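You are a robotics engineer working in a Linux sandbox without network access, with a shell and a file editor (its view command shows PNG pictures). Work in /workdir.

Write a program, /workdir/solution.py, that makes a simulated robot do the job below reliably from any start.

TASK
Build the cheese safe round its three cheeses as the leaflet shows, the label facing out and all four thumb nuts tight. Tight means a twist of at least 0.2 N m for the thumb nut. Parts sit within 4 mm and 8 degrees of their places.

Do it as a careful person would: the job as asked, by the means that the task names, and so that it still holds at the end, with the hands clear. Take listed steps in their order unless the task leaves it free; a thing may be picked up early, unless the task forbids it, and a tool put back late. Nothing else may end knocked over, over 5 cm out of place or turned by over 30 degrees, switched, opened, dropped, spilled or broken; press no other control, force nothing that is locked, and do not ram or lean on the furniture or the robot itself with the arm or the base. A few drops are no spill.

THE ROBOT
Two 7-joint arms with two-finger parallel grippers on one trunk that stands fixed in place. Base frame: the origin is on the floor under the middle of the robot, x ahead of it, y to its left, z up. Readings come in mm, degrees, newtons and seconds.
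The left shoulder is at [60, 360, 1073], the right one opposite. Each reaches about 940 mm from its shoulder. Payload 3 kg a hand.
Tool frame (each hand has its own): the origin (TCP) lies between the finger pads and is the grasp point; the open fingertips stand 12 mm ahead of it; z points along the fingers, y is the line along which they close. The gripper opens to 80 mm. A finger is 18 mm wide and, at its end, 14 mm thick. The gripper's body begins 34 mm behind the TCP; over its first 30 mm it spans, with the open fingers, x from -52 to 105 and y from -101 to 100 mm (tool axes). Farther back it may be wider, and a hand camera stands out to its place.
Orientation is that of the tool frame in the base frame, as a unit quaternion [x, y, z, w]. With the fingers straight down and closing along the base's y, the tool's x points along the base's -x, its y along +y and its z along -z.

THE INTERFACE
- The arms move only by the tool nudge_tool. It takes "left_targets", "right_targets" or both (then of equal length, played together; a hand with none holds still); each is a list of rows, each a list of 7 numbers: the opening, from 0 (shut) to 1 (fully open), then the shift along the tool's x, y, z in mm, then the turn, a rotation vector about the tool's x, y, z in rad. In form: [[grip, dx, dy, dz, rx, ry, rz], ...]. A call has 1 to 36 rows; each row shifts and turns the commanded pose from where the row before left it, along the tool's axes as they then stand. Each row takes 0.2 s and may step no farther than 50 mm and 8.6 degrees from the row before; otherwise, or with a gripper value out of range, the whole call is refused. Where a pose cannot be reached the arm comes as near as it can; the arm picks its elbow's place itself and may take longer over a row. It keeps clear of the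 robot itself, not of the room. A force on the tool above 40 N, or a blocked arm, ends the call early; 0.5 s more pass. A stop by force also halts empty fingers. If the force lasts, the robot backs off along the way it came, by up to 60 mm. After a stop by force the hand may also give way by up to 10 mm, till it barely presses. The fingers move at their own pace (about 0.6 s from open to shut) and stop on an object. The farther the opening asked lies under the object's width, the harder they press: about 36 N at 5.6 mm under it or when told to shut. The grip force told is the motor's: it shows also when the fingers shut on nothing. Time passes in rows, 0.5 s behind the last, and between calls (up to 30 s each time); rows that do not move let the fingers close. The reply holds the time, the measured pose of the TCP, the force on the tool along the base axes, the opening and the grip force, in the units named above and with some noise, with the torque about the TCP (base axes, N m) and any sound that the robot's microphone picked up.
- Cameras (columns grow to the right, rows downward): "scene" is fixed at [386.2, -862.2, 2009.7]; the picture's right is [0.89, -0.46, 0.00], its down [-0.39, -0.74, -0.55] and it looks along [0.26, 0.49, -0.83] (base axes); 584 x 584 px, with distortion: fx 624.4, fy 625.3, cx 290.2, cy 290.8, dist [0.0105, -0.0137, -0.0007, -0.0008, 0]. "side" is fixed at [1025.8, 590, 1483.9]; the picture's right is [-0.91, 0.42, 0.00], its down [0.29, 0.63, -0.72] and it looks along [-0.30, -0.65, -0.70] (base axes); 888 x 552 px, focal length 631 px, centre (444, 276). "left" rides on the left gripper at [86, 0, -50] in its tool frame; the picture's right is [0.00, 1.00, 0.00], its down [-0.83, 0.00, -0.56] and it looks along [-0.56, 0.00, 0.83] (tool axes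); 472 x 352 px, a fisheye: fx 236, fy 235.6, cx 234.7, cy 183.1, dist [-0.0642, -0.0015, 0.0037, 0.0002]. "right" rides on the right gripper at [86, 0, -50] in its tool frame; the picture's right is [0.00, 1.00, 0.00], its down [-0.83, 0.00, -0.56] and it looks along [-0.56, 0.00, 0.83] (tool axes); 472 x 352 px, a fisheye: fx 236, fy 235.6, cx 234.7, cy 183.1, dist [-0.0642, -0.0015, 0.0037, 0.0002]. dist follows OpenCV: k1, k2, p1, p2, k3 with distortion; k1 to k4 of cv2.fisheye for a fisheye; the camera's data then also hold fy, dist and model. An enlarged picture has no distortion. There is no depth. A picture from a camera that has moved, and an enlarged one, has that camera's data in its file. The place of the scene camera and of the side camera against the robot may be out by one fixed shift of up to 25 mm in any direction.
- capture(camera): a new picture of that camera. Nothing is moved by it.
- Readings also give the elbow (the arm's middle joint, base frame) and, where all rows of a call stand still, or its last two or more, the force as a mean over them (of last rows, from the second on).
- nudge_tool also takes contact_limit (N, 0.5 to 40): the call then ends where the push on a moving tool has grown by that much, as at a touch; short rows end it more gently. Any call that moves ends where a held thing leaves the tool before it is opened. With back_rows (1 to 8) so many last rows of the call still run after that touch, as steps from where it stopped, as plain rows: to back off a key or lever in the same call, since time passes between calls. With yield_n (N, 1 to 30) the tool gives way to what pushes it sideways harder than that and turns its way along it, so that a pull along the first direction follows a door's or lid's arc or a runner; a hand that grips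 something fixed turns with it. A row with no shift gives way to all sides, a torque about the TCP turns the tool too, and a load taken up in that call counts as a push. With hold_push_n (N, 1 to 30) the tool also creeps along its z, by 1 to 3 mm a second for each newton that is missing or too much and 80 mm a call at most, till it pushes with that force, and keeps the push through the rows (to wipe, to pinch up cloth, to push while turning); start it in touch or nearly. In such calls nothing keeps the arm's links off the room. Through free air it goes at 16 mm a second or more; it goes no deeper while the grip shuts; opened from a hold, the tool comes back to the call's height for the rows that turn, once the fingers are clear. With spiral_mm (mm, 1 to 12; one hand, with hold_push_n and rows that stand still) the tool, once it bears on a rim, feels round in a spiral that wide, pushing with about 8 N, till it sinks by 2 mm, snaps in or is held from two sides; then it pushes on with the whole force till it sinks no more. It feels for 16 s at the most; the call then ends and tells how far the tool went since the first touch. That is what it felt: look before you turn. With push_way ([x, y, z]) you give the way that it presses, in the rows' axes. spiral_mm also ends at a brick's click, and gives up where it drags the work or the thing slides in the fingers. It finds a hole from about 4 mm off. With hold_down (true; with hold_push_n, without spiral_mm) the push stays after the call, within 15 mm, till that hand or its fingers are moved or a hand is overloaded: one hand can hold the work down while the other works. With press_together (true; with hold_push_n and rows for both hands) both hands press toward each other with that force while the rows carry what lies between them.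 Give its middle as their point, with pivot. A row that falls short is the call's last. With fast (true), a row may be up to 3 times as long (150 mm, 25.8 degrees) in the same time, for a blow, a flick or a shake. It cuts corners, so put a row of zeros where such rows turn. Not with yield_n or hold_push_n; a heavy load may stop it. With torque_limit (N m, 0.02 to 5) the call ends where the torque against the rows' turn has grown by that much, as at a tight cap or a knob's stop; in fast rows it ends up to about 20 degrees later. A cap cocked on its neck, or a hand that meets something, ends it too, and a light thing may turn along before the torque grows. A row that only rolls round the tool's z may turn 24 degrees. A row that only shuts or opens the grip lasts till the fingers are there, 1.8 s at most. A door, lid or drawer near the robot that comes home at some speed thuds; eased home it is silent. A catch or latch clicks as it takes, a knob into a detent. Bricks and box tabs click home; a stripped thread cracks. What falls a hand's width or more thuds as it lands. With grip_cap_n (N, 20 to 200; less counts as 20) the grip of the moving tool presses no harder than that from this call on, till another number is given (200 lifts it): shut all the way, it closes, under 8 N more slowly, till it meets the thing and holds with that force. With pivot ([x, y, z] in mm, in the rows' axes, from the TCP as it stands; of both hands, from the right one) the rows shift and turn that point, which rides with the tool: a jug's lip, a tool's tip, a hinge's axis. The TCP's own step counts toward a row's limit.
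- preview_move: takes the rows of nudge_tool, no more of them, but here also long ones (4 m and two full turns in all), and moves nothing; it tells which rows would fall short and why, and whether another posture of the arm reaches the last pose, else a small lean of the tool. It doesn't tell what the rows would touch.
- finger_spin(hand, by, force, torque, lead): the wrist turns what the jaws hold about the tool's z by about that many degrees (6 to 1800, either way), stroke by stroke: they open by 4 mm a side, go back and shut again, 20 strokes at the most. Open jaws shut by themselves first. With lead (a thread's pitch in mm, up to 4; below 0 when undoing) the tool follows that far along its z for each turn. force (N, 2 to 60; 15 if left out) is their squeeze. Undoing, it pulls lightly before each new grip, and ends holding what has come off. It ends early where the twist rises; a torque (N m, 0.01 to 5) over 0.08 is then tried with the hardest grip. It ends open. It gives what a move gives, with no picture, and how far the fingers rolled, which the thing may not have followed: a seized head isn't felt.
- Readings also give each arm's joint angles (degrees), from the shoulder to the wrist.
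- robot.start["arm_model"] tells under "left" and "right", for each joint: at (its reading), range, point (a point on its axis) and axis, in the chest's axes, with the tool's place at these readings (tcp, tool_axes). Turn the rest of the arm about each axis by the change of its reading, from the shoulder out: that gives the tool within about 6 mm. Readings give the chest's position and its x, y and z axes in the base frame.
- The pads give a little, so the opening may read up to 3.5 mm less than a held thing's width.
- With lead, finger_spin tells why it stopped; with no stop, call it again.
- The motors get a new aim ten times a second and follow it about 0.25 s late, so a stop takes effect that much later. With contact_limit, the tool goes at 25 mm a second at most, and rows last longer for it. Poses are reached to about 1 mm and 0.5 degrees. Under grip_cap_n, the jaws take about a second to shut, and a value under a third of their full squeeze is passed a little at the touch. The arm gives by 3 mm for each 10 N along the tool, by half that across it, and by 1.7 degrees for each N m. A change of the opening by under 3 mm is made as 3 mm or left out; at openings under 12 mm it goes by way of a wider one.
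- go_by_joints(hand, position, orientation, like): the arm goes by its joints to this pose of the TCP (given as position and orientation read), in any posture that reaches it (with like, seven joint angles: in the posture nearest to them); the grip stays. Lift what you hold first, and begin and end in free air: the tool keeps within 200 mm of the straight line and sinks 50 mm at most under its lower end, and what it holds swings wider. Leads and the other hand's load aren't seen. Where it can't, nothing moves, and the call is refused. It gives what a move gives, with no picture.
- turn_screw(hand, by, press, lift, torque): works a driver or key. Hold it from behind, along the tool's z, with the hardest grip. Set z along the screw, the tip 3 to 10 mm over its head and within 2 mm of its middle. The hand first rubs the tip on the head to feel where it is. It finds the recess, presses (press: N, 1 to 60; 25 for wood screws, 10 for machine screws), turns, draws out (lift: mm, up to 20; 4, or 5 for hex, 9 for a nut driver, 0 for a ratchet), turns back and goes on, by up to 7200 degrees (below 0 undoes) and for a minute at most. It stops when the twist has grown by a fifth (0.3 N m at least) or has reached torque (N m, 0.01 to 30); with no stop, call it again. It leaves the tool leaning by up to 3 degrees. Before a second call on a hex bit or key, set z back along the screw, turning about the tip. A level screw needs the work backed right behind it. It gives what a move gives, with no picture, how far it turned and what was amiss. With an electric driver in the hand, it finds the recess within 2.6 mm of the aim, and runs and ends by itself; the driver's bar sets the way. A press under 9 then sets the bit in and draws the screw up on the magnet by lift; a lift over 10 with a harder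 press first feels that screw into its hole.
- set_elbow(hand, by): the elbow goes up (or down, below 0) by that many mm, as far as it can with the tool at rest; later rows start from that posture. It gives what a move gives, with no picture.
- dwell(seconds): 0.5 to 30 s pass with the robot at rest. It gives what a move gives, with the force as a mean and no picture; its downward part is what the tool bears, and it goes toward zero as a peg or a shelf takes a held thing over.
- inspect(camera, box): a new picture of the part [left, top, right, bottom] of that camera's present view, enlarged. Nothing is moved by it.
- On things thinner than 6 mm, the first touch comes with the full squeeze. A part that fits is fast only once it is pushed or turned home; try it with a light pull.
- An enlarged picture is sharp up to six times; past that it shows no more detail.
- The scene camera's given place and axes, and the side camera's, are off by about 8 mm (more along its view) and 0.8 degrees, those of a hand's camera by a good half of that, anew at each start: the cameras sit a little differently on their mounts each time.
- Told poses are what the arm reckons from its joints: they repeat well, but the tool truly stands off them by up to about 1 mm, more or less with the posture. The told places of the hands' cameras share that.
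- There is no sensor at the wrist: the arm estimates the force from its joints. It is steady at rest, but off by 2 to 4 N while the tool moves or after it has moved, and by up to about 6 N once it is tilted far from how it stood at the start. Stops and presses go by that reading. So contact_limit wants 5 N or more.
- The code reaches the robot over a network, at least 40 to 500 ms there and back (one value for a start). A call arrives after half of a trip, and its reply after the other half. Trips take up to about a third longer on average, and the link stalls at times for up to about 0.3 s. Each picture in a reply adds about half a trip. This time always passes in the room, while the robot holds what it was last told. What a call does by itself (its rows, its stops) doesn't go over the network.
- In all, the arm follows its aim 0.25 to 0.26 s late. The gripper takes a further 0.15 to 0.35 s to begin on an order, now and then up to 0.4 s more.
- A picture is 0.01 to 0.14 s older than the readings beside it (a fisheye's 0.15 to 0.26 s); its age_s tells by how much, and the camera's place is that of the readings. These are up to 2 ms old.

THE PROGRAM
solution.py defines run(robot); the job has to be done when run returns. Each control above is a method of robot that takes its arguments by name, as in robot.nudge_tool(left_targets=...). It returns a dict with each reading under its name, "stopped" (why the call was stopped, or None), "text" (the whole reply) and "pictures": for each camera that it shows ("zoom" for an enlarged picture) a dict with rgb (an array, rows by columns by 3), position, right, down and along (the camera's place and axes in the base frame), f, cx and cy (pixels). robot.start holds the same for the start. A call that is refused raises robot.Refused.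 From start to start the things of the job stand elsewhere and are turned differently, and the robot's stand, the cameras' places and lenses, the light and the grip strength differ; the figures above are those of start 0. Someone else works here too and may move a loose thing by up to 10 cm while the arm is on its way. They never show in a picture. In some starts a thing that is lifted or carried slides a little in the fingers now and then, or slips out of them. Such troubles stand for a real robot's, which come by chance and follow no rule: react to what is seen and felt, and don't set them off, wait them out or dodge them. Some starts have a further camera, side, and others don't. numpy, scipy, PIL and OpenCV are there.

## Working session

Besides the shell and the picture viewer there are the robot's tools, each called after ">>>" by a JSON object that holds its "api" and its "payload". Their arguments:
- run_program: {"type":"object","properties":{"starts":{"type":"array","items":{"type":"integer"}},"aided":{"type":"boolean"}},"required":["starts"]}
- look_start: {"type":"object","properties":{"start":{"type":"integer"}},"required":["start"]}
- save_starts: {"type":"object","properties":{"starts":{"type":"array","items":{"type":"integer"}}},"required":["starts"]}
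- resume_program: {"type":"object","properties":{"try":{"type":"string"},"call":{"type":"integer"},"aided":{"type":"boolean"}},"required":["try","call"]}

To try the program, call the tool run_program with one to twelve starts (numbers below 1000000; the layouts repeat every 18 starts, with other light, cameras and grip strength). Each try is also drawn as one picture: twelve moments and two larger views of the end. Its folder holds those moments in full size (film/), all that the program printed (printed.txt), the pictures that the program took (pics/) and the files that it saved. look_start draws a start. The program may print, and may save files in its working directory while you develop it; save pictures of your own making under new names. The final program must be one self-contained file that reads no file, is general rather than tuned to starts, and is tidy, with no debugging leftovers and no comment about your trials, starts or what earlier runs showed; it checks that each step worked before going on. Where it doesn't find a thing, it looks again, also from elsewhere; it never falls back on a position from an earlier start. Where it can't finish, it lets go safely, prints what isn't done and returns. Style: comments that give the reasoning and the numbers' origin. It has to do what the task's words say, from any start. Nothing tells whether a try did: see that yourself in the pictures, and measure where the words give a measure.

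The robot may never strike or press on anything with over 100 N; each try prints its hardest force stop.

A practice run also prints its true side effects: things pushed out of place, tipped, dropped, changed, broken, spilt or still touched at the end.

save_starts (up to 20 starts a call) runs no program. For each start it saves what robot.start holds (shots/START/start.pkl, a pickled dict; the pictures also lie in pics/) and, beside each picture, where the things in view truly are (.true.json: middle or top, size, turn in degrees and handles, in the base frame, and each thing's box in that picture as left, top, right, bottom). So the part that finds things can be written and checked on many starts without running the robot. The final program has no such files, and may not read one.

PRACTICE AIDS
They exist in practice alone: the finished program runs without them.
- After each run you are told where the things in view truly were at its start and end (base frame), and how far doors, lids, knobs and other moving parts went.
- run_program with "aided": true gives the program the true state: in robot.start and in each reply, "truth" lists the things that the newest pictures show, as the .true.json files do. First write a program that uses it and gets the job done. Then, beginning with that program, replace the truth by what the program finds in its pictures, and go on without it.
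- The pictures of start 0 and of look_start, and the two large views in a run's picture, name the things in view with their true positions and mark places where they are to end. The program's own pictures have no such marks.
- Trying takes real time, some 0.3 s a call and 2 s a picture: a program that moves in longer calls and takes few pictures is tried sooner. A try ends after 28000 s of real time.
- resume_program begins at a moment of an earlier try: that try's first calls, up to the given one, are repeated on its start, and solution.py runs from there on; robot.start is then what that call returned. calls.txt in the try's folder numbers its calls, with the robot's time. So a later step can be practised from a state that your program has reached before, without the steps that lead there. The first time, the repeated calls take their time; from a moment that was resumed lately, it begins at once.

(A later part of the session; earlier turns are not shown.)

```bash
cd /workdir/dev; wc -l *.py; cat geo.py shapes.py
```

```text
   162 arms.py
   373 bench.py
    16 build.py
   698 builder.py
    51 devtools.py
    30 e1.py
    42 e2.py
    15 e3.py
    28 e4.py
    20 e5.py
     9 ed.py
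    27 f1.py
    75 fake.py
   259 finder.py
    89 geo.py
    56 lib0.py
     9 load.py
     9 m1.py
    23 m2.py
    33 m3.py
    17 m4.py
    17 m5.py
    65 meas.py
    13 mont.py
     7 pics.py
    23 rec.py
   145 routes.py
   267 shapes.py
     6 t1.py
    12 t2.py
     6 t3.py
    18 t4.py
    19 t5.py
    17 t6.py
    12 t7.py
    26 v1.py
    31 v2.py
    39 v3.py
    25 v4.py
    13 v5.py
   400 vision.py
    89 wrapdev.py
     6 x1.py
    52 x2.py
    17 x3.py
   139 x4.py
   139 x4t.py
  3644 total
from contextlib import suppress
from functools import cache, partial
from itertools import islice, product

import cv2
import numpy as np
from scipy.ndimage import gaussian_filter1d
from scipy.sparse import coo_matrix
from scipy.sparse.csgraph import dijkstra
from scipy.spatial.transform import Rotation

# ----------------------------------------------------------------------------
# Poses: 4 x 4 matrices in the base frame, mm
# ----------------------------------------------------------------------------

UP = np.array([0.0, 0.0, 1.0])


def frame(position=(0, 0, 0), axes=np.eye(3)):
    pose = np.eye(4)
    pose[:3, :3], pose[:3, 3] = axes, position
    return pose


def turn(axis, degrees):
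    return frame(axes=Rotation.from_euler(axis, degrees, degrees=True).as_matrix())


def shift(x=0.0, y=0.0, z=0.0):
    return frame((x, y, z))


def placed(x, y, z, yaw):
    return shift(x, y, z) @ turn("z", yaw)


def from_step(step):
    """The pose of a small step: three shifts, then a rotation vector."""
    return frame(step[:3], Rotation.from_rotvec(step[3:]).as_matrix())


def to_step(pose):
    return np.r_[pose[:3, 3], Rotation.from_matrix(pose[:3, :3]).as_rotvec()]


def inverse(pose):
    return frame(-pose[:3, :3].T @ pose[:3, 3], pose[:3, :3].T)


def apply(pose, points):
    return np.asarray(points, float) @ pose[:3, :3].T + pose[:3, 3]


def wrap(degrees):
    return (degrees + 180.0) % 360.0 - 180.0


def yaw_of(pose):
    return float(np.degrees(np.arctan2(pose[1, 0], pose[0, 0])))


def tilt_of(pose):
    return float(np.degrees(np.arccos(np.clip(pose[2, 2], -1, 1))))


def raised(pose, height):
    return shift(z=height) @ pose


def gap(a, b):
    """Distance (mm) and angle (degrees) between two poses."""
    step = to_step(inverse(a) @ b)
    return float(np.linalg.norm(step[:3])), float(np.degrees(np.linalg.norm(step[3:])))


def between(a, b, share):
    return a @ from_step(share * to_step(inverse(a) @ b))


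def corners(low, high):
    return np.array([[x, y, z] for x in (low[0], high[0]) for y in (low[1], high[1])
                     for z in (low[2], high[2])], float)


def nearest_box(points, boxes, most):
    """The least distance from the points to the boxes, below 0 if one lies inside, `most` at most."""
    points = points[((points > boxes[:, 0].min(0) - most) & (points < boxes[:, 1].max(0) + most)).all(1)]
    outside = np.maximum(boxes[:, 0] - points[:, None], points[:, None] - boxes[:, 1])
    return (np.linalg.norm(np.maximum(outside, 0), axis=2) + np.minimum(outside.max(2), 0)).min(initial=most)


# ----------------------------------------------------------------------------
# The parts. Sizes are measured from enlarged pictures; each part's origin is
# the middle of its underside.
# ----------------------------------------------------------------------------

TABLE = 740.0                       # height of the table top
TABLE_AREA = ((550, -750), (990, 550))   # its usable part; the leaflet stands behind
TABLE_BLOCK = np.array([[(545, -755, 0), (1250, 555, TABLE)]])   # what the hands keep out of
FLOOR, DECK, ROD_TOP = 14.0, 20.0, 166.0  # base: recess and sockets, top face, rod tips
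RODS = [(95, 70), (-95, 70), (95, -70), (-95, -70)]
POST_HEIGHT, PANEL_HEIGHT, SLAT_TOP = 130.0, 123.0, 10.8
GROOVE = 7.0                        # from a post's middle to the floor of a groove
RAIL = 109.0                        # a panel's top rail begins at this height
EAVES = FLOOR + POST_HEIGHT         # the roof lies on the posts
ROOF = 10.0                         # its thickness
SLATE_TOP, STAND_FLOOR = 8.0, 8.0   # what the cheeses and the panels stand on at first


def outline(points, z):
    return [((*a, z), (*b, z)) for a, b in zip(points, points[1:] + points[:1])]


def rectangle(half_x, half_y, z, at=(0, 0)):
    return outline([(at[0] + sx * half_x, at[1] + sy * half_y)
                    for sx, sy in ((-1, -1), (1, -1), (1, 1), (-1, 1))], z)


def circle(radius, z, at=(0, 0)):
    angles = np.arange(16) * np.pi / 8
    return outline([(at[0] + radius * np.cos(a), at[1] + radius * np.sin(a)) for a in angles], z)


def block(half_x, half_y, low, high, at=(0, 0)):
    return (at[0] - half_x, at[1] - half_y, low), (at[0] + half_x, at[1] + half_y, high)


def uprights(points, low, high):
    return [((*p, low), (*p, high)) for p in points]


def block_edges(half_x, half_y, low, high, at=(0, 0)):
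    foot = rectangle(half_x, half_y, low, at)
    return foot + rectangle(half_x, half_y, high, at) + uprights([a[:2] for a, _ in foot], low, high)


def along_edges(edges, spacing):
    """Points on the edges, with the edges' directions there."""
    points, directions = [np.zeros((0, 3))], [np.zeros((0, 3))]
    for a, b in np.array(edges, float):
        length = np.linalg.norm(b - a)
        count = max(1, round(length / spacing))
        points.append(a + np.outer((np.arange(count) + 0.5) / count, b - a))
        directions.append(np.tile((b - a) / length, (count, 1)))
    return np.vstack(points), np.vstack(directions)


def lattice(low, high, spacing):
    ticks = [np.linspace(a, b, int(np.ceil((b - a) / spacing)) + 1) for a, b in zip(low, high)]
    return np.stack(np.meshgrid(*ticks, indexing="ij"), -1).reshape(-1, len(ticks))


def skin_of(boxes, spacing=7.0):
    """Points on the faces of boxes; they stand for them in clearance checks."""
    points = []
    for low, high in boxes:
        inner = lattice(low, high, spacing)
        points.append(inner[(np.isclose(inner, low) | np.isclose(inner, high)).any(1)])
    return np.vstack(points)


class Shape:
    """Boxes hide things and are in the way, edges are what a picture shows.
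    Rounds are turned bodies (x, y, [(radius, z), ...]), seen by their outline.
    `face_edges` lie on a thin part's faces and run together when it is seen edge-on.
    `top` is the height of the face seen from above, `bore` the radius kept
    clear of its dark middle, `period` the turn after which it looks the same."""

    def __init__(self, boxes=(), edges=(), rounds=(), face_edges=(), spacing=5.0,
                 top=None, colour=None, bore=0.0, period=180):
        self.boxes = np.array(boxes, float).reshape(-1, 2, 3)
        self.points, self.directions = along_edges(edges, spacing)
        self.on_faces = along_edges(face_edges, spacing)
        self.spacing, self.top, self.colour, self.bore, self.period = spacing, top, colour, bore, period
        angles = np.arange(40) * np.pi / 20
        self.rounds = [np.array([(x + r * np.cos(a), y + r * np.sin(a), z)
                                 for r, z in profile for a in angles]) for x, y, profile in rounds]
        around = [(body.min(0), body.max(0)) for body in self.rounds]
        self.bulk = np.array(list(self.boxes) + around)
        self.low, self.high = self.bulk[:, 0].min(0), self.bulk[:, 1].max(0)
        self.skin = skin_of(self.bulk)
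        self.hull = np.vstack([corners(*box) for box in self.boxes] + self.rounds)
        self.middle = UP * self.high[2] / 2
        self.is_round = not len(self.boxes)

    def resting(self, attitude):
        """Turned like this, with its middle over the origin and its lowest point on the plane."""
        x, y, _ = apply(attitude, self.middle)
        return shift(-x, -y, -apply(attitude, self.hull)[:, 2].min()) @ attitude

    def seen_from(self, eye):
        """Edge points and directions for an eye at this place of the shape's frame."""
        points, directions = [self.points], [self.directions]
        if abs(eye[1]) > 25:
            points.append(self.on_faces[0])
            directions.append(self.on_faces[1])
        for body in self.rounds:
            rays = body - eye
            ahead = rays.mean(0) / np.linalg.norm(rays.mean(0))
            across = np.linalg.svd(ahead[None])[2][1:]
            flat = rays @ across.T / np.maximum(rays @ ahead, 1.0)[:, None]
            rim = body[cv2.convexHull((1000 * flat).astype(np.float32), returnPoints=False)[:, 0]]
            more = along_edges(list(zip(rim, np.roll(rim, -1, 0))), self.spacing)
            points.append(more[0])
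            directions.append(more[1])
        return np.vstack(points), np.vstack(directions)


class RodEnd(Shape):
    """Only the two flanks count: the rings of a rod's tip and of its hole are too easily mixed up."""

    def seen_from(self, eye):
        points, directions = super().seen_from(eye)
        flanks = np.abs(directions[:, 2]) > 0.9
        return points[flanks], directions[flanks]


class FlatPanel(Shape):
    """A panel that lies shows little but its outline and that of the gauze. Where the eye sees a side
    of the frame, that is this side's lower edge, or the gauze in the middle plane; else the upper edge."""

    def __init__(self, standing):
        half = standing.high[0]
        outer = [(-half, 0, 0), (half, 0, 0), (half, 0, PANEL_HEIGHT), (-half, 0, PANEL_HEIGHT)]
        inner = [(20 - half, 0, 14), (20 - half, 0, RAIL), (half - 20, 0, RAIL), (half - 20, 0, 14)]
        edges = [(ring[i - 1], ring[i]) for ring in (outer, inner) for i in range(4)]
        super().__init__(standing.boxes, edges, spacing=4.0, colour=standing.colour)
        self.lowest = np.where(np.arange(len(self.points)) < len(along_edges(edges[:4], 4.0)[0]), -3, 0)

    def seen_from(self, eye):
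        side_shows = (np.cross((0, 1, 0), self.directions) * (eye - self.points)).sum(1) > 0
        return self.points + np.outer(np.where(side_shows, self.lowest, 3), (0, np.sign(eye[1]), 0)), self.directions


def base_shape():
    """A board's foot is lost in its shadow, so only the top's edges count."""
    edges = rectangle(118, 93, DECK) + rectangle(87.25, 46.35, DECK)
    for rod in RODS:
        edges += rectangle(13.9, 13.9, DECK, rod)
    rods = [(*rod, [(2.7, FLOOR), (2.8, ROD_TOP - 1), (2, ROD_TOP)]) for rod in RODS]
    return Shape([block(118, 93, 0, DECK)], edges, rods, top=DECK, colour="wood")


def rack_shape():
    boxes = [block(78, 45, 0, SLAT_TOP)]
    edges = [((-76, y, SLAT_TOP), (76, y, SLAT_TOP))
             for slat in range(6) for y in (15.4 * slat - 45, 15.4 * slat - 32)]
    for end in (-82, 82):
        boxes.append(block(4, 45, 0, 28, (end, 0)))
        edges += block_edges(3.85, 44.85, 0, 27.7, (end, 0))    # the bars' edges are eased
    return Shape(boxes, edges, top=SLAT_TOP, colour="pale wood")


def post_section(half=13, groove=4):
    """The grooves, 8 wide and 6 deep, lie in the +x and +y faces."""
    return [(-half, -half), (half, -half), (half, -groove), (GROOVE, -groove), (GROOVE, groove), (half, groove),
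            (half, half), (groove, half), (groove, GROOVE), (-groove, GROOVE), (-groove, half), (-half, half)]


def post_top_shape():
    """Only the top face, with its eased edges: among the walls the rest of a post misleads more than it tells."""
    return Shape([block(13, 13, -1, 0)], outline(post_section(12.85, 4.1), 0) + circle(4.1, 0), spacing=1.2)


def post_shape():
    section = post_section()
    edges = outline(section, POST_HEIGHT) + circle(4.05, POST_HEIGHT) + outline(section, 0)
    edges += uprights([p for p in section if 13 in np.abs(p)], 0, POST_HEIGHT)
    pieces = [(-13, -13, 7, 7), (7, -13, 13, -4), (-13, 7, -4, 13), (4, 4, 13, 13)]
    boxes = [((a, b, 0), (c, d, POST_HEIGHT)) for a, b, c, d in pieces]
    return Shape(boxes, edges, spacing=2.5, top=POST_HEIGHT, colour="wood", bore=6.0, period=360)


def panel_shape(half, colour):
    """A frame 6 thick with rails of 14 and stiles of 20; the gauze hides nothing."""
    boxes = [block(half, 3, 0, 14), block(half, 3, RAIL, PANEL_HEIGHT),
             block(10, 3, 14, RAIL, (10 - half, 0)), block(10, 3, 14, RAIL, (half - 10, 0))]
    # Seen edge-on, only the corners and the top rail's joint tell how high it is: more points there.
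    marks = [((x, y - 0.25, z), (x, y + 0.25, z))
             for x in (-half, half) for z in (0, RAIL, PANEL_HEIGHT) for y in np.linspace(-1.8, 1.8, 7)]
    edges = block_edges(half, 3.2, 0, PANEL_HEIGHT)     # the bright wood bleeds over its edges by 0.2 mm
    return Shape(boxes, edges + marks, face_edges=block_edges(half - 20, 3, 14, RAIL),
                 spacing=4.0, top=PANEL_HEIGHT, colour=colour)


def roof_shape():
    edges = rectangle(118, 93, ROOF)
    for rod in RODS:
        edges += circle(4.0, ROOF, rod)
    return Shape([block(118, 93, 0, ROOF), block(45, 8, ROOF, 34)], edges, top=ROOF, colour="wood")


def turned_shape(profile, top, colour):
    return Shape(rounds=[(0, 0, profile)], spacing=2.0, top=top, colour=colour)


SHAPES = {
    "base": base_shape(),
    "rack": rack_shape(),
    "post": post_shape(),
    "post top": post_top_shape(),
    "roof": roof_shape(),
    "long panel": panel_shape(87, "cream"),
    "short panel": panel_shape(62, "cream"),
    "labelled panel": panel_shape(87, "blue"),
    "nut": turned_shape([(11.7, 0), (12.3, 0.6), (12.3, 12.8), (10.4, 15.2), (6, 17.3), (1, 18)], 13.0, "brass"),
    "goat cheese": turned_shape([(18.5, 0), (21.3, 3), (22.4, 10), (22.4, 18), (21, 27), (18, 30.5)], 20.0, "white"),
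    "washed cheese": turned_shape([(19, 0), (21.3, 3), (22, 10), (22, 24), (21, 33), (18, 36)], 22.0, "orange"),
    "ashed cheese": turned_shape([(20, 0), (22, 3), (21.5, 8), (13.5, 44), (10, 47.5)], 22.0, "grey"),
    "slate": Shape([block(115, 35, 0, SLATE_TOP)], rectangle(115, 35, SLATE_TOP), top=SLATE_TOP, colour="dark"),
    "stand": Shape([block(53, 34, 0, 32)]),     # the piece of the stand under one panel
    "rod end": RodEnd(rounds=[(0, 0, [(2.95, -9), (2.95, -2)])], spacing=0.5),
}
PANELS = ("labelled panel", "long panel", "short panel")
# How the tall parts look once they have toppled. A post's grooves may lie on any side, so they are left out.
TOPPLED = {kind: FlatPanel(SHAPES[kind]) for kind in PANELS}
TOPPLED["post"] = Shape([block(13, 13, 0, POST_HEIGHT)], block_edges(13, 13, 0, POST_HEIGHT), spacing=2.5, colour="wood")


class Part:
    """A thing with its pose: in the base frame, or in the tool frame of the hand that holds it."""

    def __init__(self, kind, pose, hand=None, shape=None):
        self.kind, self.pose, self.hand = kind, pose, hand
        self.shape = shape or SHAPES[kind]
        self.home = None        # where it last stood on the table, once it has been taken
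        self.seat = None        # its pose on the base, once it is built in

    @property
    def place(self):
        return self.pose[:3, 3]

    @property
    def middle(self):
        return apply(self.pose, self.shape.middle)

    @property
    def has_fallen(self):
        return tilt_of(self.pose) > 45


def hand_boxes(opening):
    """The gripper in its tool frame: fingertips, fingers, body, wrist, a box
    on its back, and the camera on its stalk."""
    boxes = [block(24, 102, -48, -34), block(35, 104, -160, -48), block(46, 46, -250, -95),
             ((-52, -17, -100), (-24, 17, -40)), ((24, -6, -105), (85, 6, -56)), ((74, -13, -80), (110, 13, -39))]
    for side in (-1, 1):
        boxes.append(block(9, 7, -6, 12, (0, side * (opening / 2 + 7))))
        boxes.append(block(10.5, 10, -20, -6, (0, side * (opening / 2 + 11))))
        boxes.append(block(10.5, 13, -34, -20, (0, side * (opening / 2 + 14))))
    return np.array(boxes, float)


@cache
def hand_skin(opening):
    return skin_of(hand_boxes(opening), 10.0)
```

```bash
cd /workdir/dev; cat bench.py
```

```text
# ----------------------------------------------------------------------------
# The bench: what stands where, and moving among it
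# ----------------------------------------------------------------------------

class Failure(Exception):
    """The job cannot go on."""


def clearance(tool, opening, cloud, held=None):
    """How near the hand, and what it holds, come to the cloud's points (up to 25 mm)."""
    least = nearest_box(apply(inverse(tool), cloud), hand_boxes(opening), 25.0)
    if held:
        least = nearest_box(apply(inverse(tool @ held.pose), cloud), held.shape.bulk, least)
    return least


def freedom(part):
    if part.hand:
        return GRIPPED if len(part.shape.boxes) else SUNK if part.kind == "nut" else GRIPPED_ROUND
    return STANDING if len(part.shape.boxes) else STANDING_ROUND


def attitudes(part):
    """The ways in which a part may rest, over a pose on the table: as high as it was, or on what else may bear it."""
    kind, now = part.kind, part.place[2] - TABLE
    others = [STAND_FLOOR] if "panel" in kind else [SLATE_TOP] if "cheese" in kind else []
    return [shift(z=now)] + [shift(z=height) for height in [0, *others] if abs(height - now) > 2]


# Stances (x, y, z, yaw) of the left and right hand for a look round the table.
# They are high above everything, and far enough apart in yaw to tell a shift
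# of the camera on its hand from a shift of what it sees.
LOOK_ROUND = [((590, 250, 1080, 180), (610, -260, 1080, 180)),
              ((660, -20, 1020, 180), (740, -330, 1010, 110)),
              ((720, 90, 1010, 90), (680, -480, 1010, 180)),
              ((720, 330, 1010, 110), (760, -330, 1010, 270))]


class Grip:
    """A way to hold a part: the tool's pose in the part's frame, the part's width
    there, and how far the fingertips go down beside it."""

    def __init__(self, pose, width, depth, hover=45.0, drawback=0.0, settled=None, shut=0.0):
        self.pose, self.width, self.depth, self.hover, self.drawback = pose, width, depth, hover, drawback
        self.opening, self.shut = width + 13, shut
        self.settled = pose if settled is None else settled     # once the pads have lined the part up


class Bench(Rig):
    def __init__(self, robot):
        super().__init__(robot)
        self.parts = []
        self.in_work = None     # the part that was taken last

    def other(self, arm):
        return self.left if arm is self.right else self.right

    def all_of(self, *kinds):
        return [part for part in self.parts if part.kind in kinds]

    @property
    def base(self):
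        return self.all_of("base")[0]

    def built(self):
        return [part for part in self.parts if part.seat is not None]

    def pose_of(self, part):
        return getattr(self, part.hand).pose @ part.pose if part.hand else part.pose

    def in_room(self, arm=None):
        """The parts that stand free, and the one that this arm holds."""
        return [part for part in self.parts if part.hand in (None, arm and arm.name)]

    def cloud(self, without=()):
        """Points on all that stands free; the one on the floor is there for an empty table."""
        return np.vstack([np.zeros(3)] + [apply(p.pose, p.shape.skin) for p in self.in_room() if p not in without])

    def overlaps(self, part):
        points = apply(inverse(part.pose), self.cloud([part, *self.all_of("stand")]))
        return nearest_box(points, part.shape.bulk, 1.0) < -2.5

    # -- looking

    def best_views(self, part, views, count=3):
        """The views that show the part largest."""
        def size(view):
            seen = apply(view.seen_pose(part), part.shape.skin[::5])
            return (view.shows(seen) * view.lens["f"] ** 0.5 / np.linalg.norm(seen, axis=1) ** 2).sum()
        return sorted(views, key=size)[-count:]

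    def find(self, kind, views, count=1, area=TABLE_AREA, attitude=np.eye(4)):
        """Up to `count` parts of this kind that aren't known yet; they join the known ones."""
        found = []
        for pose, _ in candidates(views, SHAPES[kind], *area, count + 8, attitude):
            part = Part(kind, pose)
            if len(found) == count or self.overlaps(part):
                continue
            reach = 14 if "panel" in kind else 6     # a panel's top says little about where it ends
            support = fit(self.best_views(part, views), {part: freedom(part)}, self.in_room(), reach)[part]
            if support > 0.4 and not self.overlaps(part):
                found.append(part)
                self.parts.append(part)
        return found

    def look(self, arm, parts, spots=None, reach=6.0, freedoms=()):
        """Enlarge each of the parts (or the given spots) and fit their poses.
        Returns the parts that are not there; their poses stay as they were."""
        spots = spots or [apply(self.pose_of(part), part.shape.skin) for part in parts]
        views = [view for view in (self.enlarged(arm, spot, reach + 4) for spot in spots) if view]
        before = {part: part.pose for part in parts}
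        for part in parts:
            if not part.hand and tilt_of(part.pose) < 1:
                part.pose = placed(*part.place, yaw_of(part.pose))
        support = fit(views, {part: freedom(part) for part in parts} | dict(freedoms), self.in_room(arm), reach)
        missing = [part for part in parts if support[part] < 0.45]
        for part in missing:
            part.pose = before[part]
        return missing

    # -- moving

    def way(self, arm, goal, cloud):
        """Straight there if that is clear, else up, across and down, no higher than need be."""
        def clear(poses):
            return all(clearance(pose, arm.opening, cloud, arm.held) > 12 for pose in poses)

        if gap(arm.pose, goal)[0] < 15 or clear(arm.route([goal], 12, 8)):
            return [goal]
        for height in max(arm.aim[2, 3], goal[2, 3]) + np.arange(0, 330, 15):
            up, down = arm.climb(arm.aim, height), arm.climb(goal, height)[::-1]
            if height > 1130 or clear(arm.route([up[-1], down[0]], 12, 8)[len(arm.route([up[-1]], 12, 8)) - 1:]):
                break
        return up[1:] + down

    def travel(self, arm, goal, opening=None, make_room=True):
        """Go there over whatever stands between, while the other arm gets out of the way."""
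        if opening is not None:
            arm.opening = opening
        goals, other = {arm: goal}, self.other(arm)
        if make_room and not other.held and gap(other.pose, other.rest)[0] > 20:
            goals[other] = other.rest
        cloud = self.cloud()
        self.move({mover: self.way(mover, aim, cloud) for mover, aim in goals.items()}, settle=1)

    def feel(self, arm, goal, limit=7.0, step=5.0):
        """Go slowly to the goal and stop at a touch. Returns how far before the goal that came, 0 if none did.
        The stop comes 0.25 s late, which adds about 4 N for each mm of a step: short steps where a touch is likely."""
        stopped = self.play({arm: arm.rows([goal], step) + arm.still(1)}, contact_limit=limit)
        if stopped and "as much as was asked" not in stopped:
            raise Mishap(stopped)
        return gap(arm.pose, goal)[0] if stopped else 0.0

    def ease_posture(self, arm):
        """Passing near the upright, the upper arm winds up bit by bit; unwind it before a joint meets its end."""
        if abs(arm.joints[2]) > 45 and not arm.held:
            self.travel(arm, arm.rest)
            goal = arm.within_reach(raised(arm.rest, 40))
            try:
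                arm.read(self.robot.go_by_joints(
                    hand=arm.name, position=goal[:3, 3].tolist(), like=[-15, 12, 0, 113, 0, 55, -15],
                    orientation=Rotation.from_matrix(goal[:3, :3]).as_quat().tolist()))
            except self.robot.Refused:
                print(f"The {arm.name} arm keeps its posture.")

    def set_opening(self, arm, opening):
        arm.opening = opening
        self.play({arm: arm.still(1)})

    # -- taking and leaving

    def best_grip(self, arm, part, grips):
        """The grip with most room for the fingers and least turn of the wrist; None if none will do."""
        cloud, best, least = self.cloud([part]), None, np.inf
        for grip in grips:
            tool = part.pose @ grip.pose
            if arm.reaches(tool) and grip.drawback < least:
                room = clearance(tool, grip.opening, cloud)
                cost = grip.drawback + 40 / max(room, 0.1) + abs(arm.twist(tool)) / 90
                if room > 1.5 and cost < least:
                    best, least = grip, cost
        return best

    def approach(self, arm, part, grips):
        """Look at the part from just above it, again if it isn't where it was; then
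        bring the open fingers round it. Returns the grip, or None if this arm has none."""
        for _ in range(5):
            grip = self.best_grip(arm, part, grips)
            if grip is None:
                return None
            self.travel(arm, part.pose @ grip.pose @ shift(z=-grip.hover), grip.opening)
            before = part.pose
            if self.look(arm, [part]):
                self.search(part)
            elif gap(before, part.pose)[0] < 8 and self.best_grip(arm, part, [grip]):
                self.reach_round(arm, part.pose @ grip.pose, grip)
                return grip
        raise Mishap(f"the {part.kind} can't be made out from close by")

    def reach_round(self, arm, goal, grip):
        self.move({arm: [goal @ shift(z=-grip.depth - 5)]})
        if self.feel(arm, goal) > 2.5:
            self.move({arm: [goal @ shift(z=-grip.hover)]})
            raise Mishap("the fingers met something on their way round a part")

    def close_on(self, arm, part, grip):
        """Shut the fingers and check by their opening that the part is between them."""
        self.set_opening(arm, grip.shut)
        if not arm.pinches(grip):
            width = arm.width
            self.set_opening(arm, grip.opening)
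            self.move({arm: [arm.pose @ shift(z=-grip.hover)]})
            raise Mishap(f"the fingers stopped at {width:.0f} mm, not on the {part.kind}")
        # The pads line the part up across them; along them it stays where it was.
        off = to_step(inverse(arm.pose) @ part.pose @ grip.pose) * (1, 0, 1, 0, 1, 0)
        part.pose, part.hand = from_step(off) @ inverse(grip.settled), arm.name
        arm.held, arm.grip = part, grip

    def take(self, arm, part, grips):
        grip = self.approach(arm, part, grips)
        if grip:
            self.in_work, part.home = part, part.pose if part.home is None else part.home
            self.close_on(arm, part, grip)
        return grip

    def leave(self, arm):
        """From now on the held part counts as standing where it is."""
        part, arm.held = arm.held, None
        part.pose, part.hand = arm.pose @ part.pose, None

    def let_go(self, arm):
        if arm.held:
            self.leave(arm)
        self.set_opening(arm, arm.grip.opening)
        self.move({arm: [arm.aim @ shift(z=-arm.grip.hover)]}, settle=1)

    def lift(self, arm, height):
        self.move({arm: [arm.within_reach(raised(arm.aim, height))]}, step=20)

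    def tool_for(self, arm, pose, height=0.0):
        """Where the tool has to be for the held part to be this high over a pose."""
        return raised(pose, height) @ inverse(arm.held.pose)

    def put_down(self, arm, pose):
        """Stand the held part on the table."""
        part = arm.held
        self.travel(arm, self.tool_for(arm, pose, 25))
        self.check_hold(arm)
        self.move({arm: [self.tool_for(arm, pose, 5)]})
        self.feel(arm, self.tool_for(arm, pose, -0.7), step=2.0)
        self.let_go(arm)
        part.pose = part.home = pose
        if self.look(arm, [part]):
            self.search(part)

    def view_of_held(self, arm):
        return self.enlarged(arm, apply(self.pose_of(arm.held), arm.held.shape.skin), 16)

    def check_hold(self, arm, sigma=None):
        """See how the part sits in the fingers now. Returns by how many degrees it has swung."""
        part, before = arm.held, arm.held.pose
        if fit_held(self.view_of_held(arm), part, freedom(part) if sigma is None else sigma, self.in_room(arm)) < 0.45:
            part.pose = before
            raise Mishap(f"the {part.kind} doesn't sit in the fingers as it did")
        return gap(before, part.pose)[1]

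    def against_table(self, arm, tool):
        """The pose nearest to this one from which the camera sees bare table behind the held
        part's foot: wood doesn't show against wood. The lines of sight lean by 27 degrees."""
        backdrop = apply(tool, lattice((-140, -30, 0), (0, 30, 0), 20))[:, :2]
        things = cKDTree(self.cloud()[:, :2])
        for offset in sorted(lattice((-200, -200), (260, 400), 20), key=np.linalg.norm):
            pose, points = shift(*offset) @ tool, backdrop + offset
            on_table = ((points > TABLE_AREA[0]) & (points < TABLE_AREA[1])).all()
            if on_table and things.query(points)[0].min() > 18 and arm.is_at_ease(pose):
                return pose
        return tool

    def free_spot(self, arm):
        """A place on the table for the held part that both arms reach, well clear of other things."""
        spots = lattice((590, -220, TABLE), (760, 80, TABLE), 10)
        hover = spots + UP * (arm.grip.pose[2, 3] + 45)
        spare = np.minimum(self.left.spare_reach(hover), self.right.spare_reach(hover))
        room = cKDTree(self.cloud()[:, :2]).query(spots[:, :2])[0]
        spot = spots[np.argmax(np.where(spare > 15, np.minimum(room, 65) + spare / 100, -1))]
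        return min((placed(*spot, yaw) for yaw in range(0, 360, 15)),
                   key=lambda pose: abs(arm.twist(self.tool_for(arm, pose))))

    # -- things that are not where they were

    def lookout(self, arm, pose):
        """A place to look from: higher with a load, and with an empty hand wide open, so that it hides least."""
        if not arm.held:
            arm.opening = 80.0
        return arm.within_reach(raised(pose, 60 if arm.held else 0), 20)

    def views_round(self, place):
        """Three pictures of a place from high above, by the nearer arm."""
        arm = min(self.arms, key=lambda arm: np.linalg.norm(place - arm.shoulder))
        views = []
        for twist in (-100, 0, 100):
            self.travel(arm, self.lookout(arm, tool_pose(*place[:2], 1010, arm.easy_yaw(place) + twist) @ shift(50)))
            views.append(self.picture(arm))
        return views

    def look_from(self, stances):
        cloud = self.cloud()
        self.move({arm: self.way(arm, self.lookout(arm, tool_pose(*stance)), cloud)
                   for arm, stance in zip(self.arms, stances)}, settle=2)
        return [self.picture(arm) for arm in self.arms]

    def views_of_table(self):
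        return [view for stances in LOOK_ROUND for view in self.look_from(stances)]

    def search(self, part):
        """Look round the part's last place, then over the whole table."""
        place, views, known = part.place.copy(), [], self.parts
        safe = [self.base, *self.built()]
        gone = safe if part in safe else [part]     # these are no longer known to be in the way
        for more, area in ((lambda: self.views_round(place), (place[:2] - 140, place[:2] + 140)),
                           (self.views_of_table, TABLE_AREA)):
            views += more()
            self.parts = [other for other in known if other not in gone]
            found = next(filter(None, (self.find(part.kind, views, 1, area, a) for a in attitudes(part))), None)
            self.parts = known
            if found:
                part.pose = nearest_turn(found[0].pose, yaw_of(part.pose), part.shape.period)
                return
        raise Failure(f"the {part.kind} is not to be found")

    def withdraw(self, arm):
        """Rise gently until the hand and its load are clear of everything."""
        cloud, height = self.cloud(), 0
        while height < 200 and clearance(raised(arm.aim, height), arm.opening, cloud, arm.held) < 12:
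            height += 5
        for _ in range(3 if height else 0):
            goal = arm.within_reach(raised(arm.aim, height))
            height = self.feel(arm, goal, limit=12.0)
            if height < 3:
                return

    def recover(self):
        """After a mishap: get clear, and look for whatever has left the fingers."""
        self.play({arm: arm.still(2) for arm in self.arms})
        lost = []
        for arm in self.arms:
            if arm.held and not arm.pinches(arm.grip):
                lost.append(arm.held)
                self.leave(arm)
                lost[-1].pose = placed(*lost[-1].place[:2], TABLE, yaw_of(lost[-1].pose))
            if not arm.held and arm.grip and arm.opening < arm.grip.opening:
                self.set_opening(arm, arm.grip.opening)
            self.withdraw(arm)
        for part in lost:
            self.search(part)

    def stand_down(self):
        """Put back whatever is still held, by feel, and take the hands away."""
        for arm in self.arms:
            with suppress(Mishap, self.robot.Refused):
                if arm.held:
                    self.withdraw(arm)
                    spot = arm.held.home
                    if not arm.reaches(self.tool_for(arm, spot)):
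                        spot = self.free_spot(arm)
                    self.travel(arm, self.tool_for(arm, spot, 35), make_room=False)
                    self.feel(arm, self.tool_for(arm, spot, -10), step=2.0)
                    self.leave(arm)
                self.set_opening(arm, max(arm.opening, arm.width + 13 if arm.squeeze > 2 else 0))
                self.withdraw(arm)
                self.travel(arm, arm.rest, make_room=False)
```

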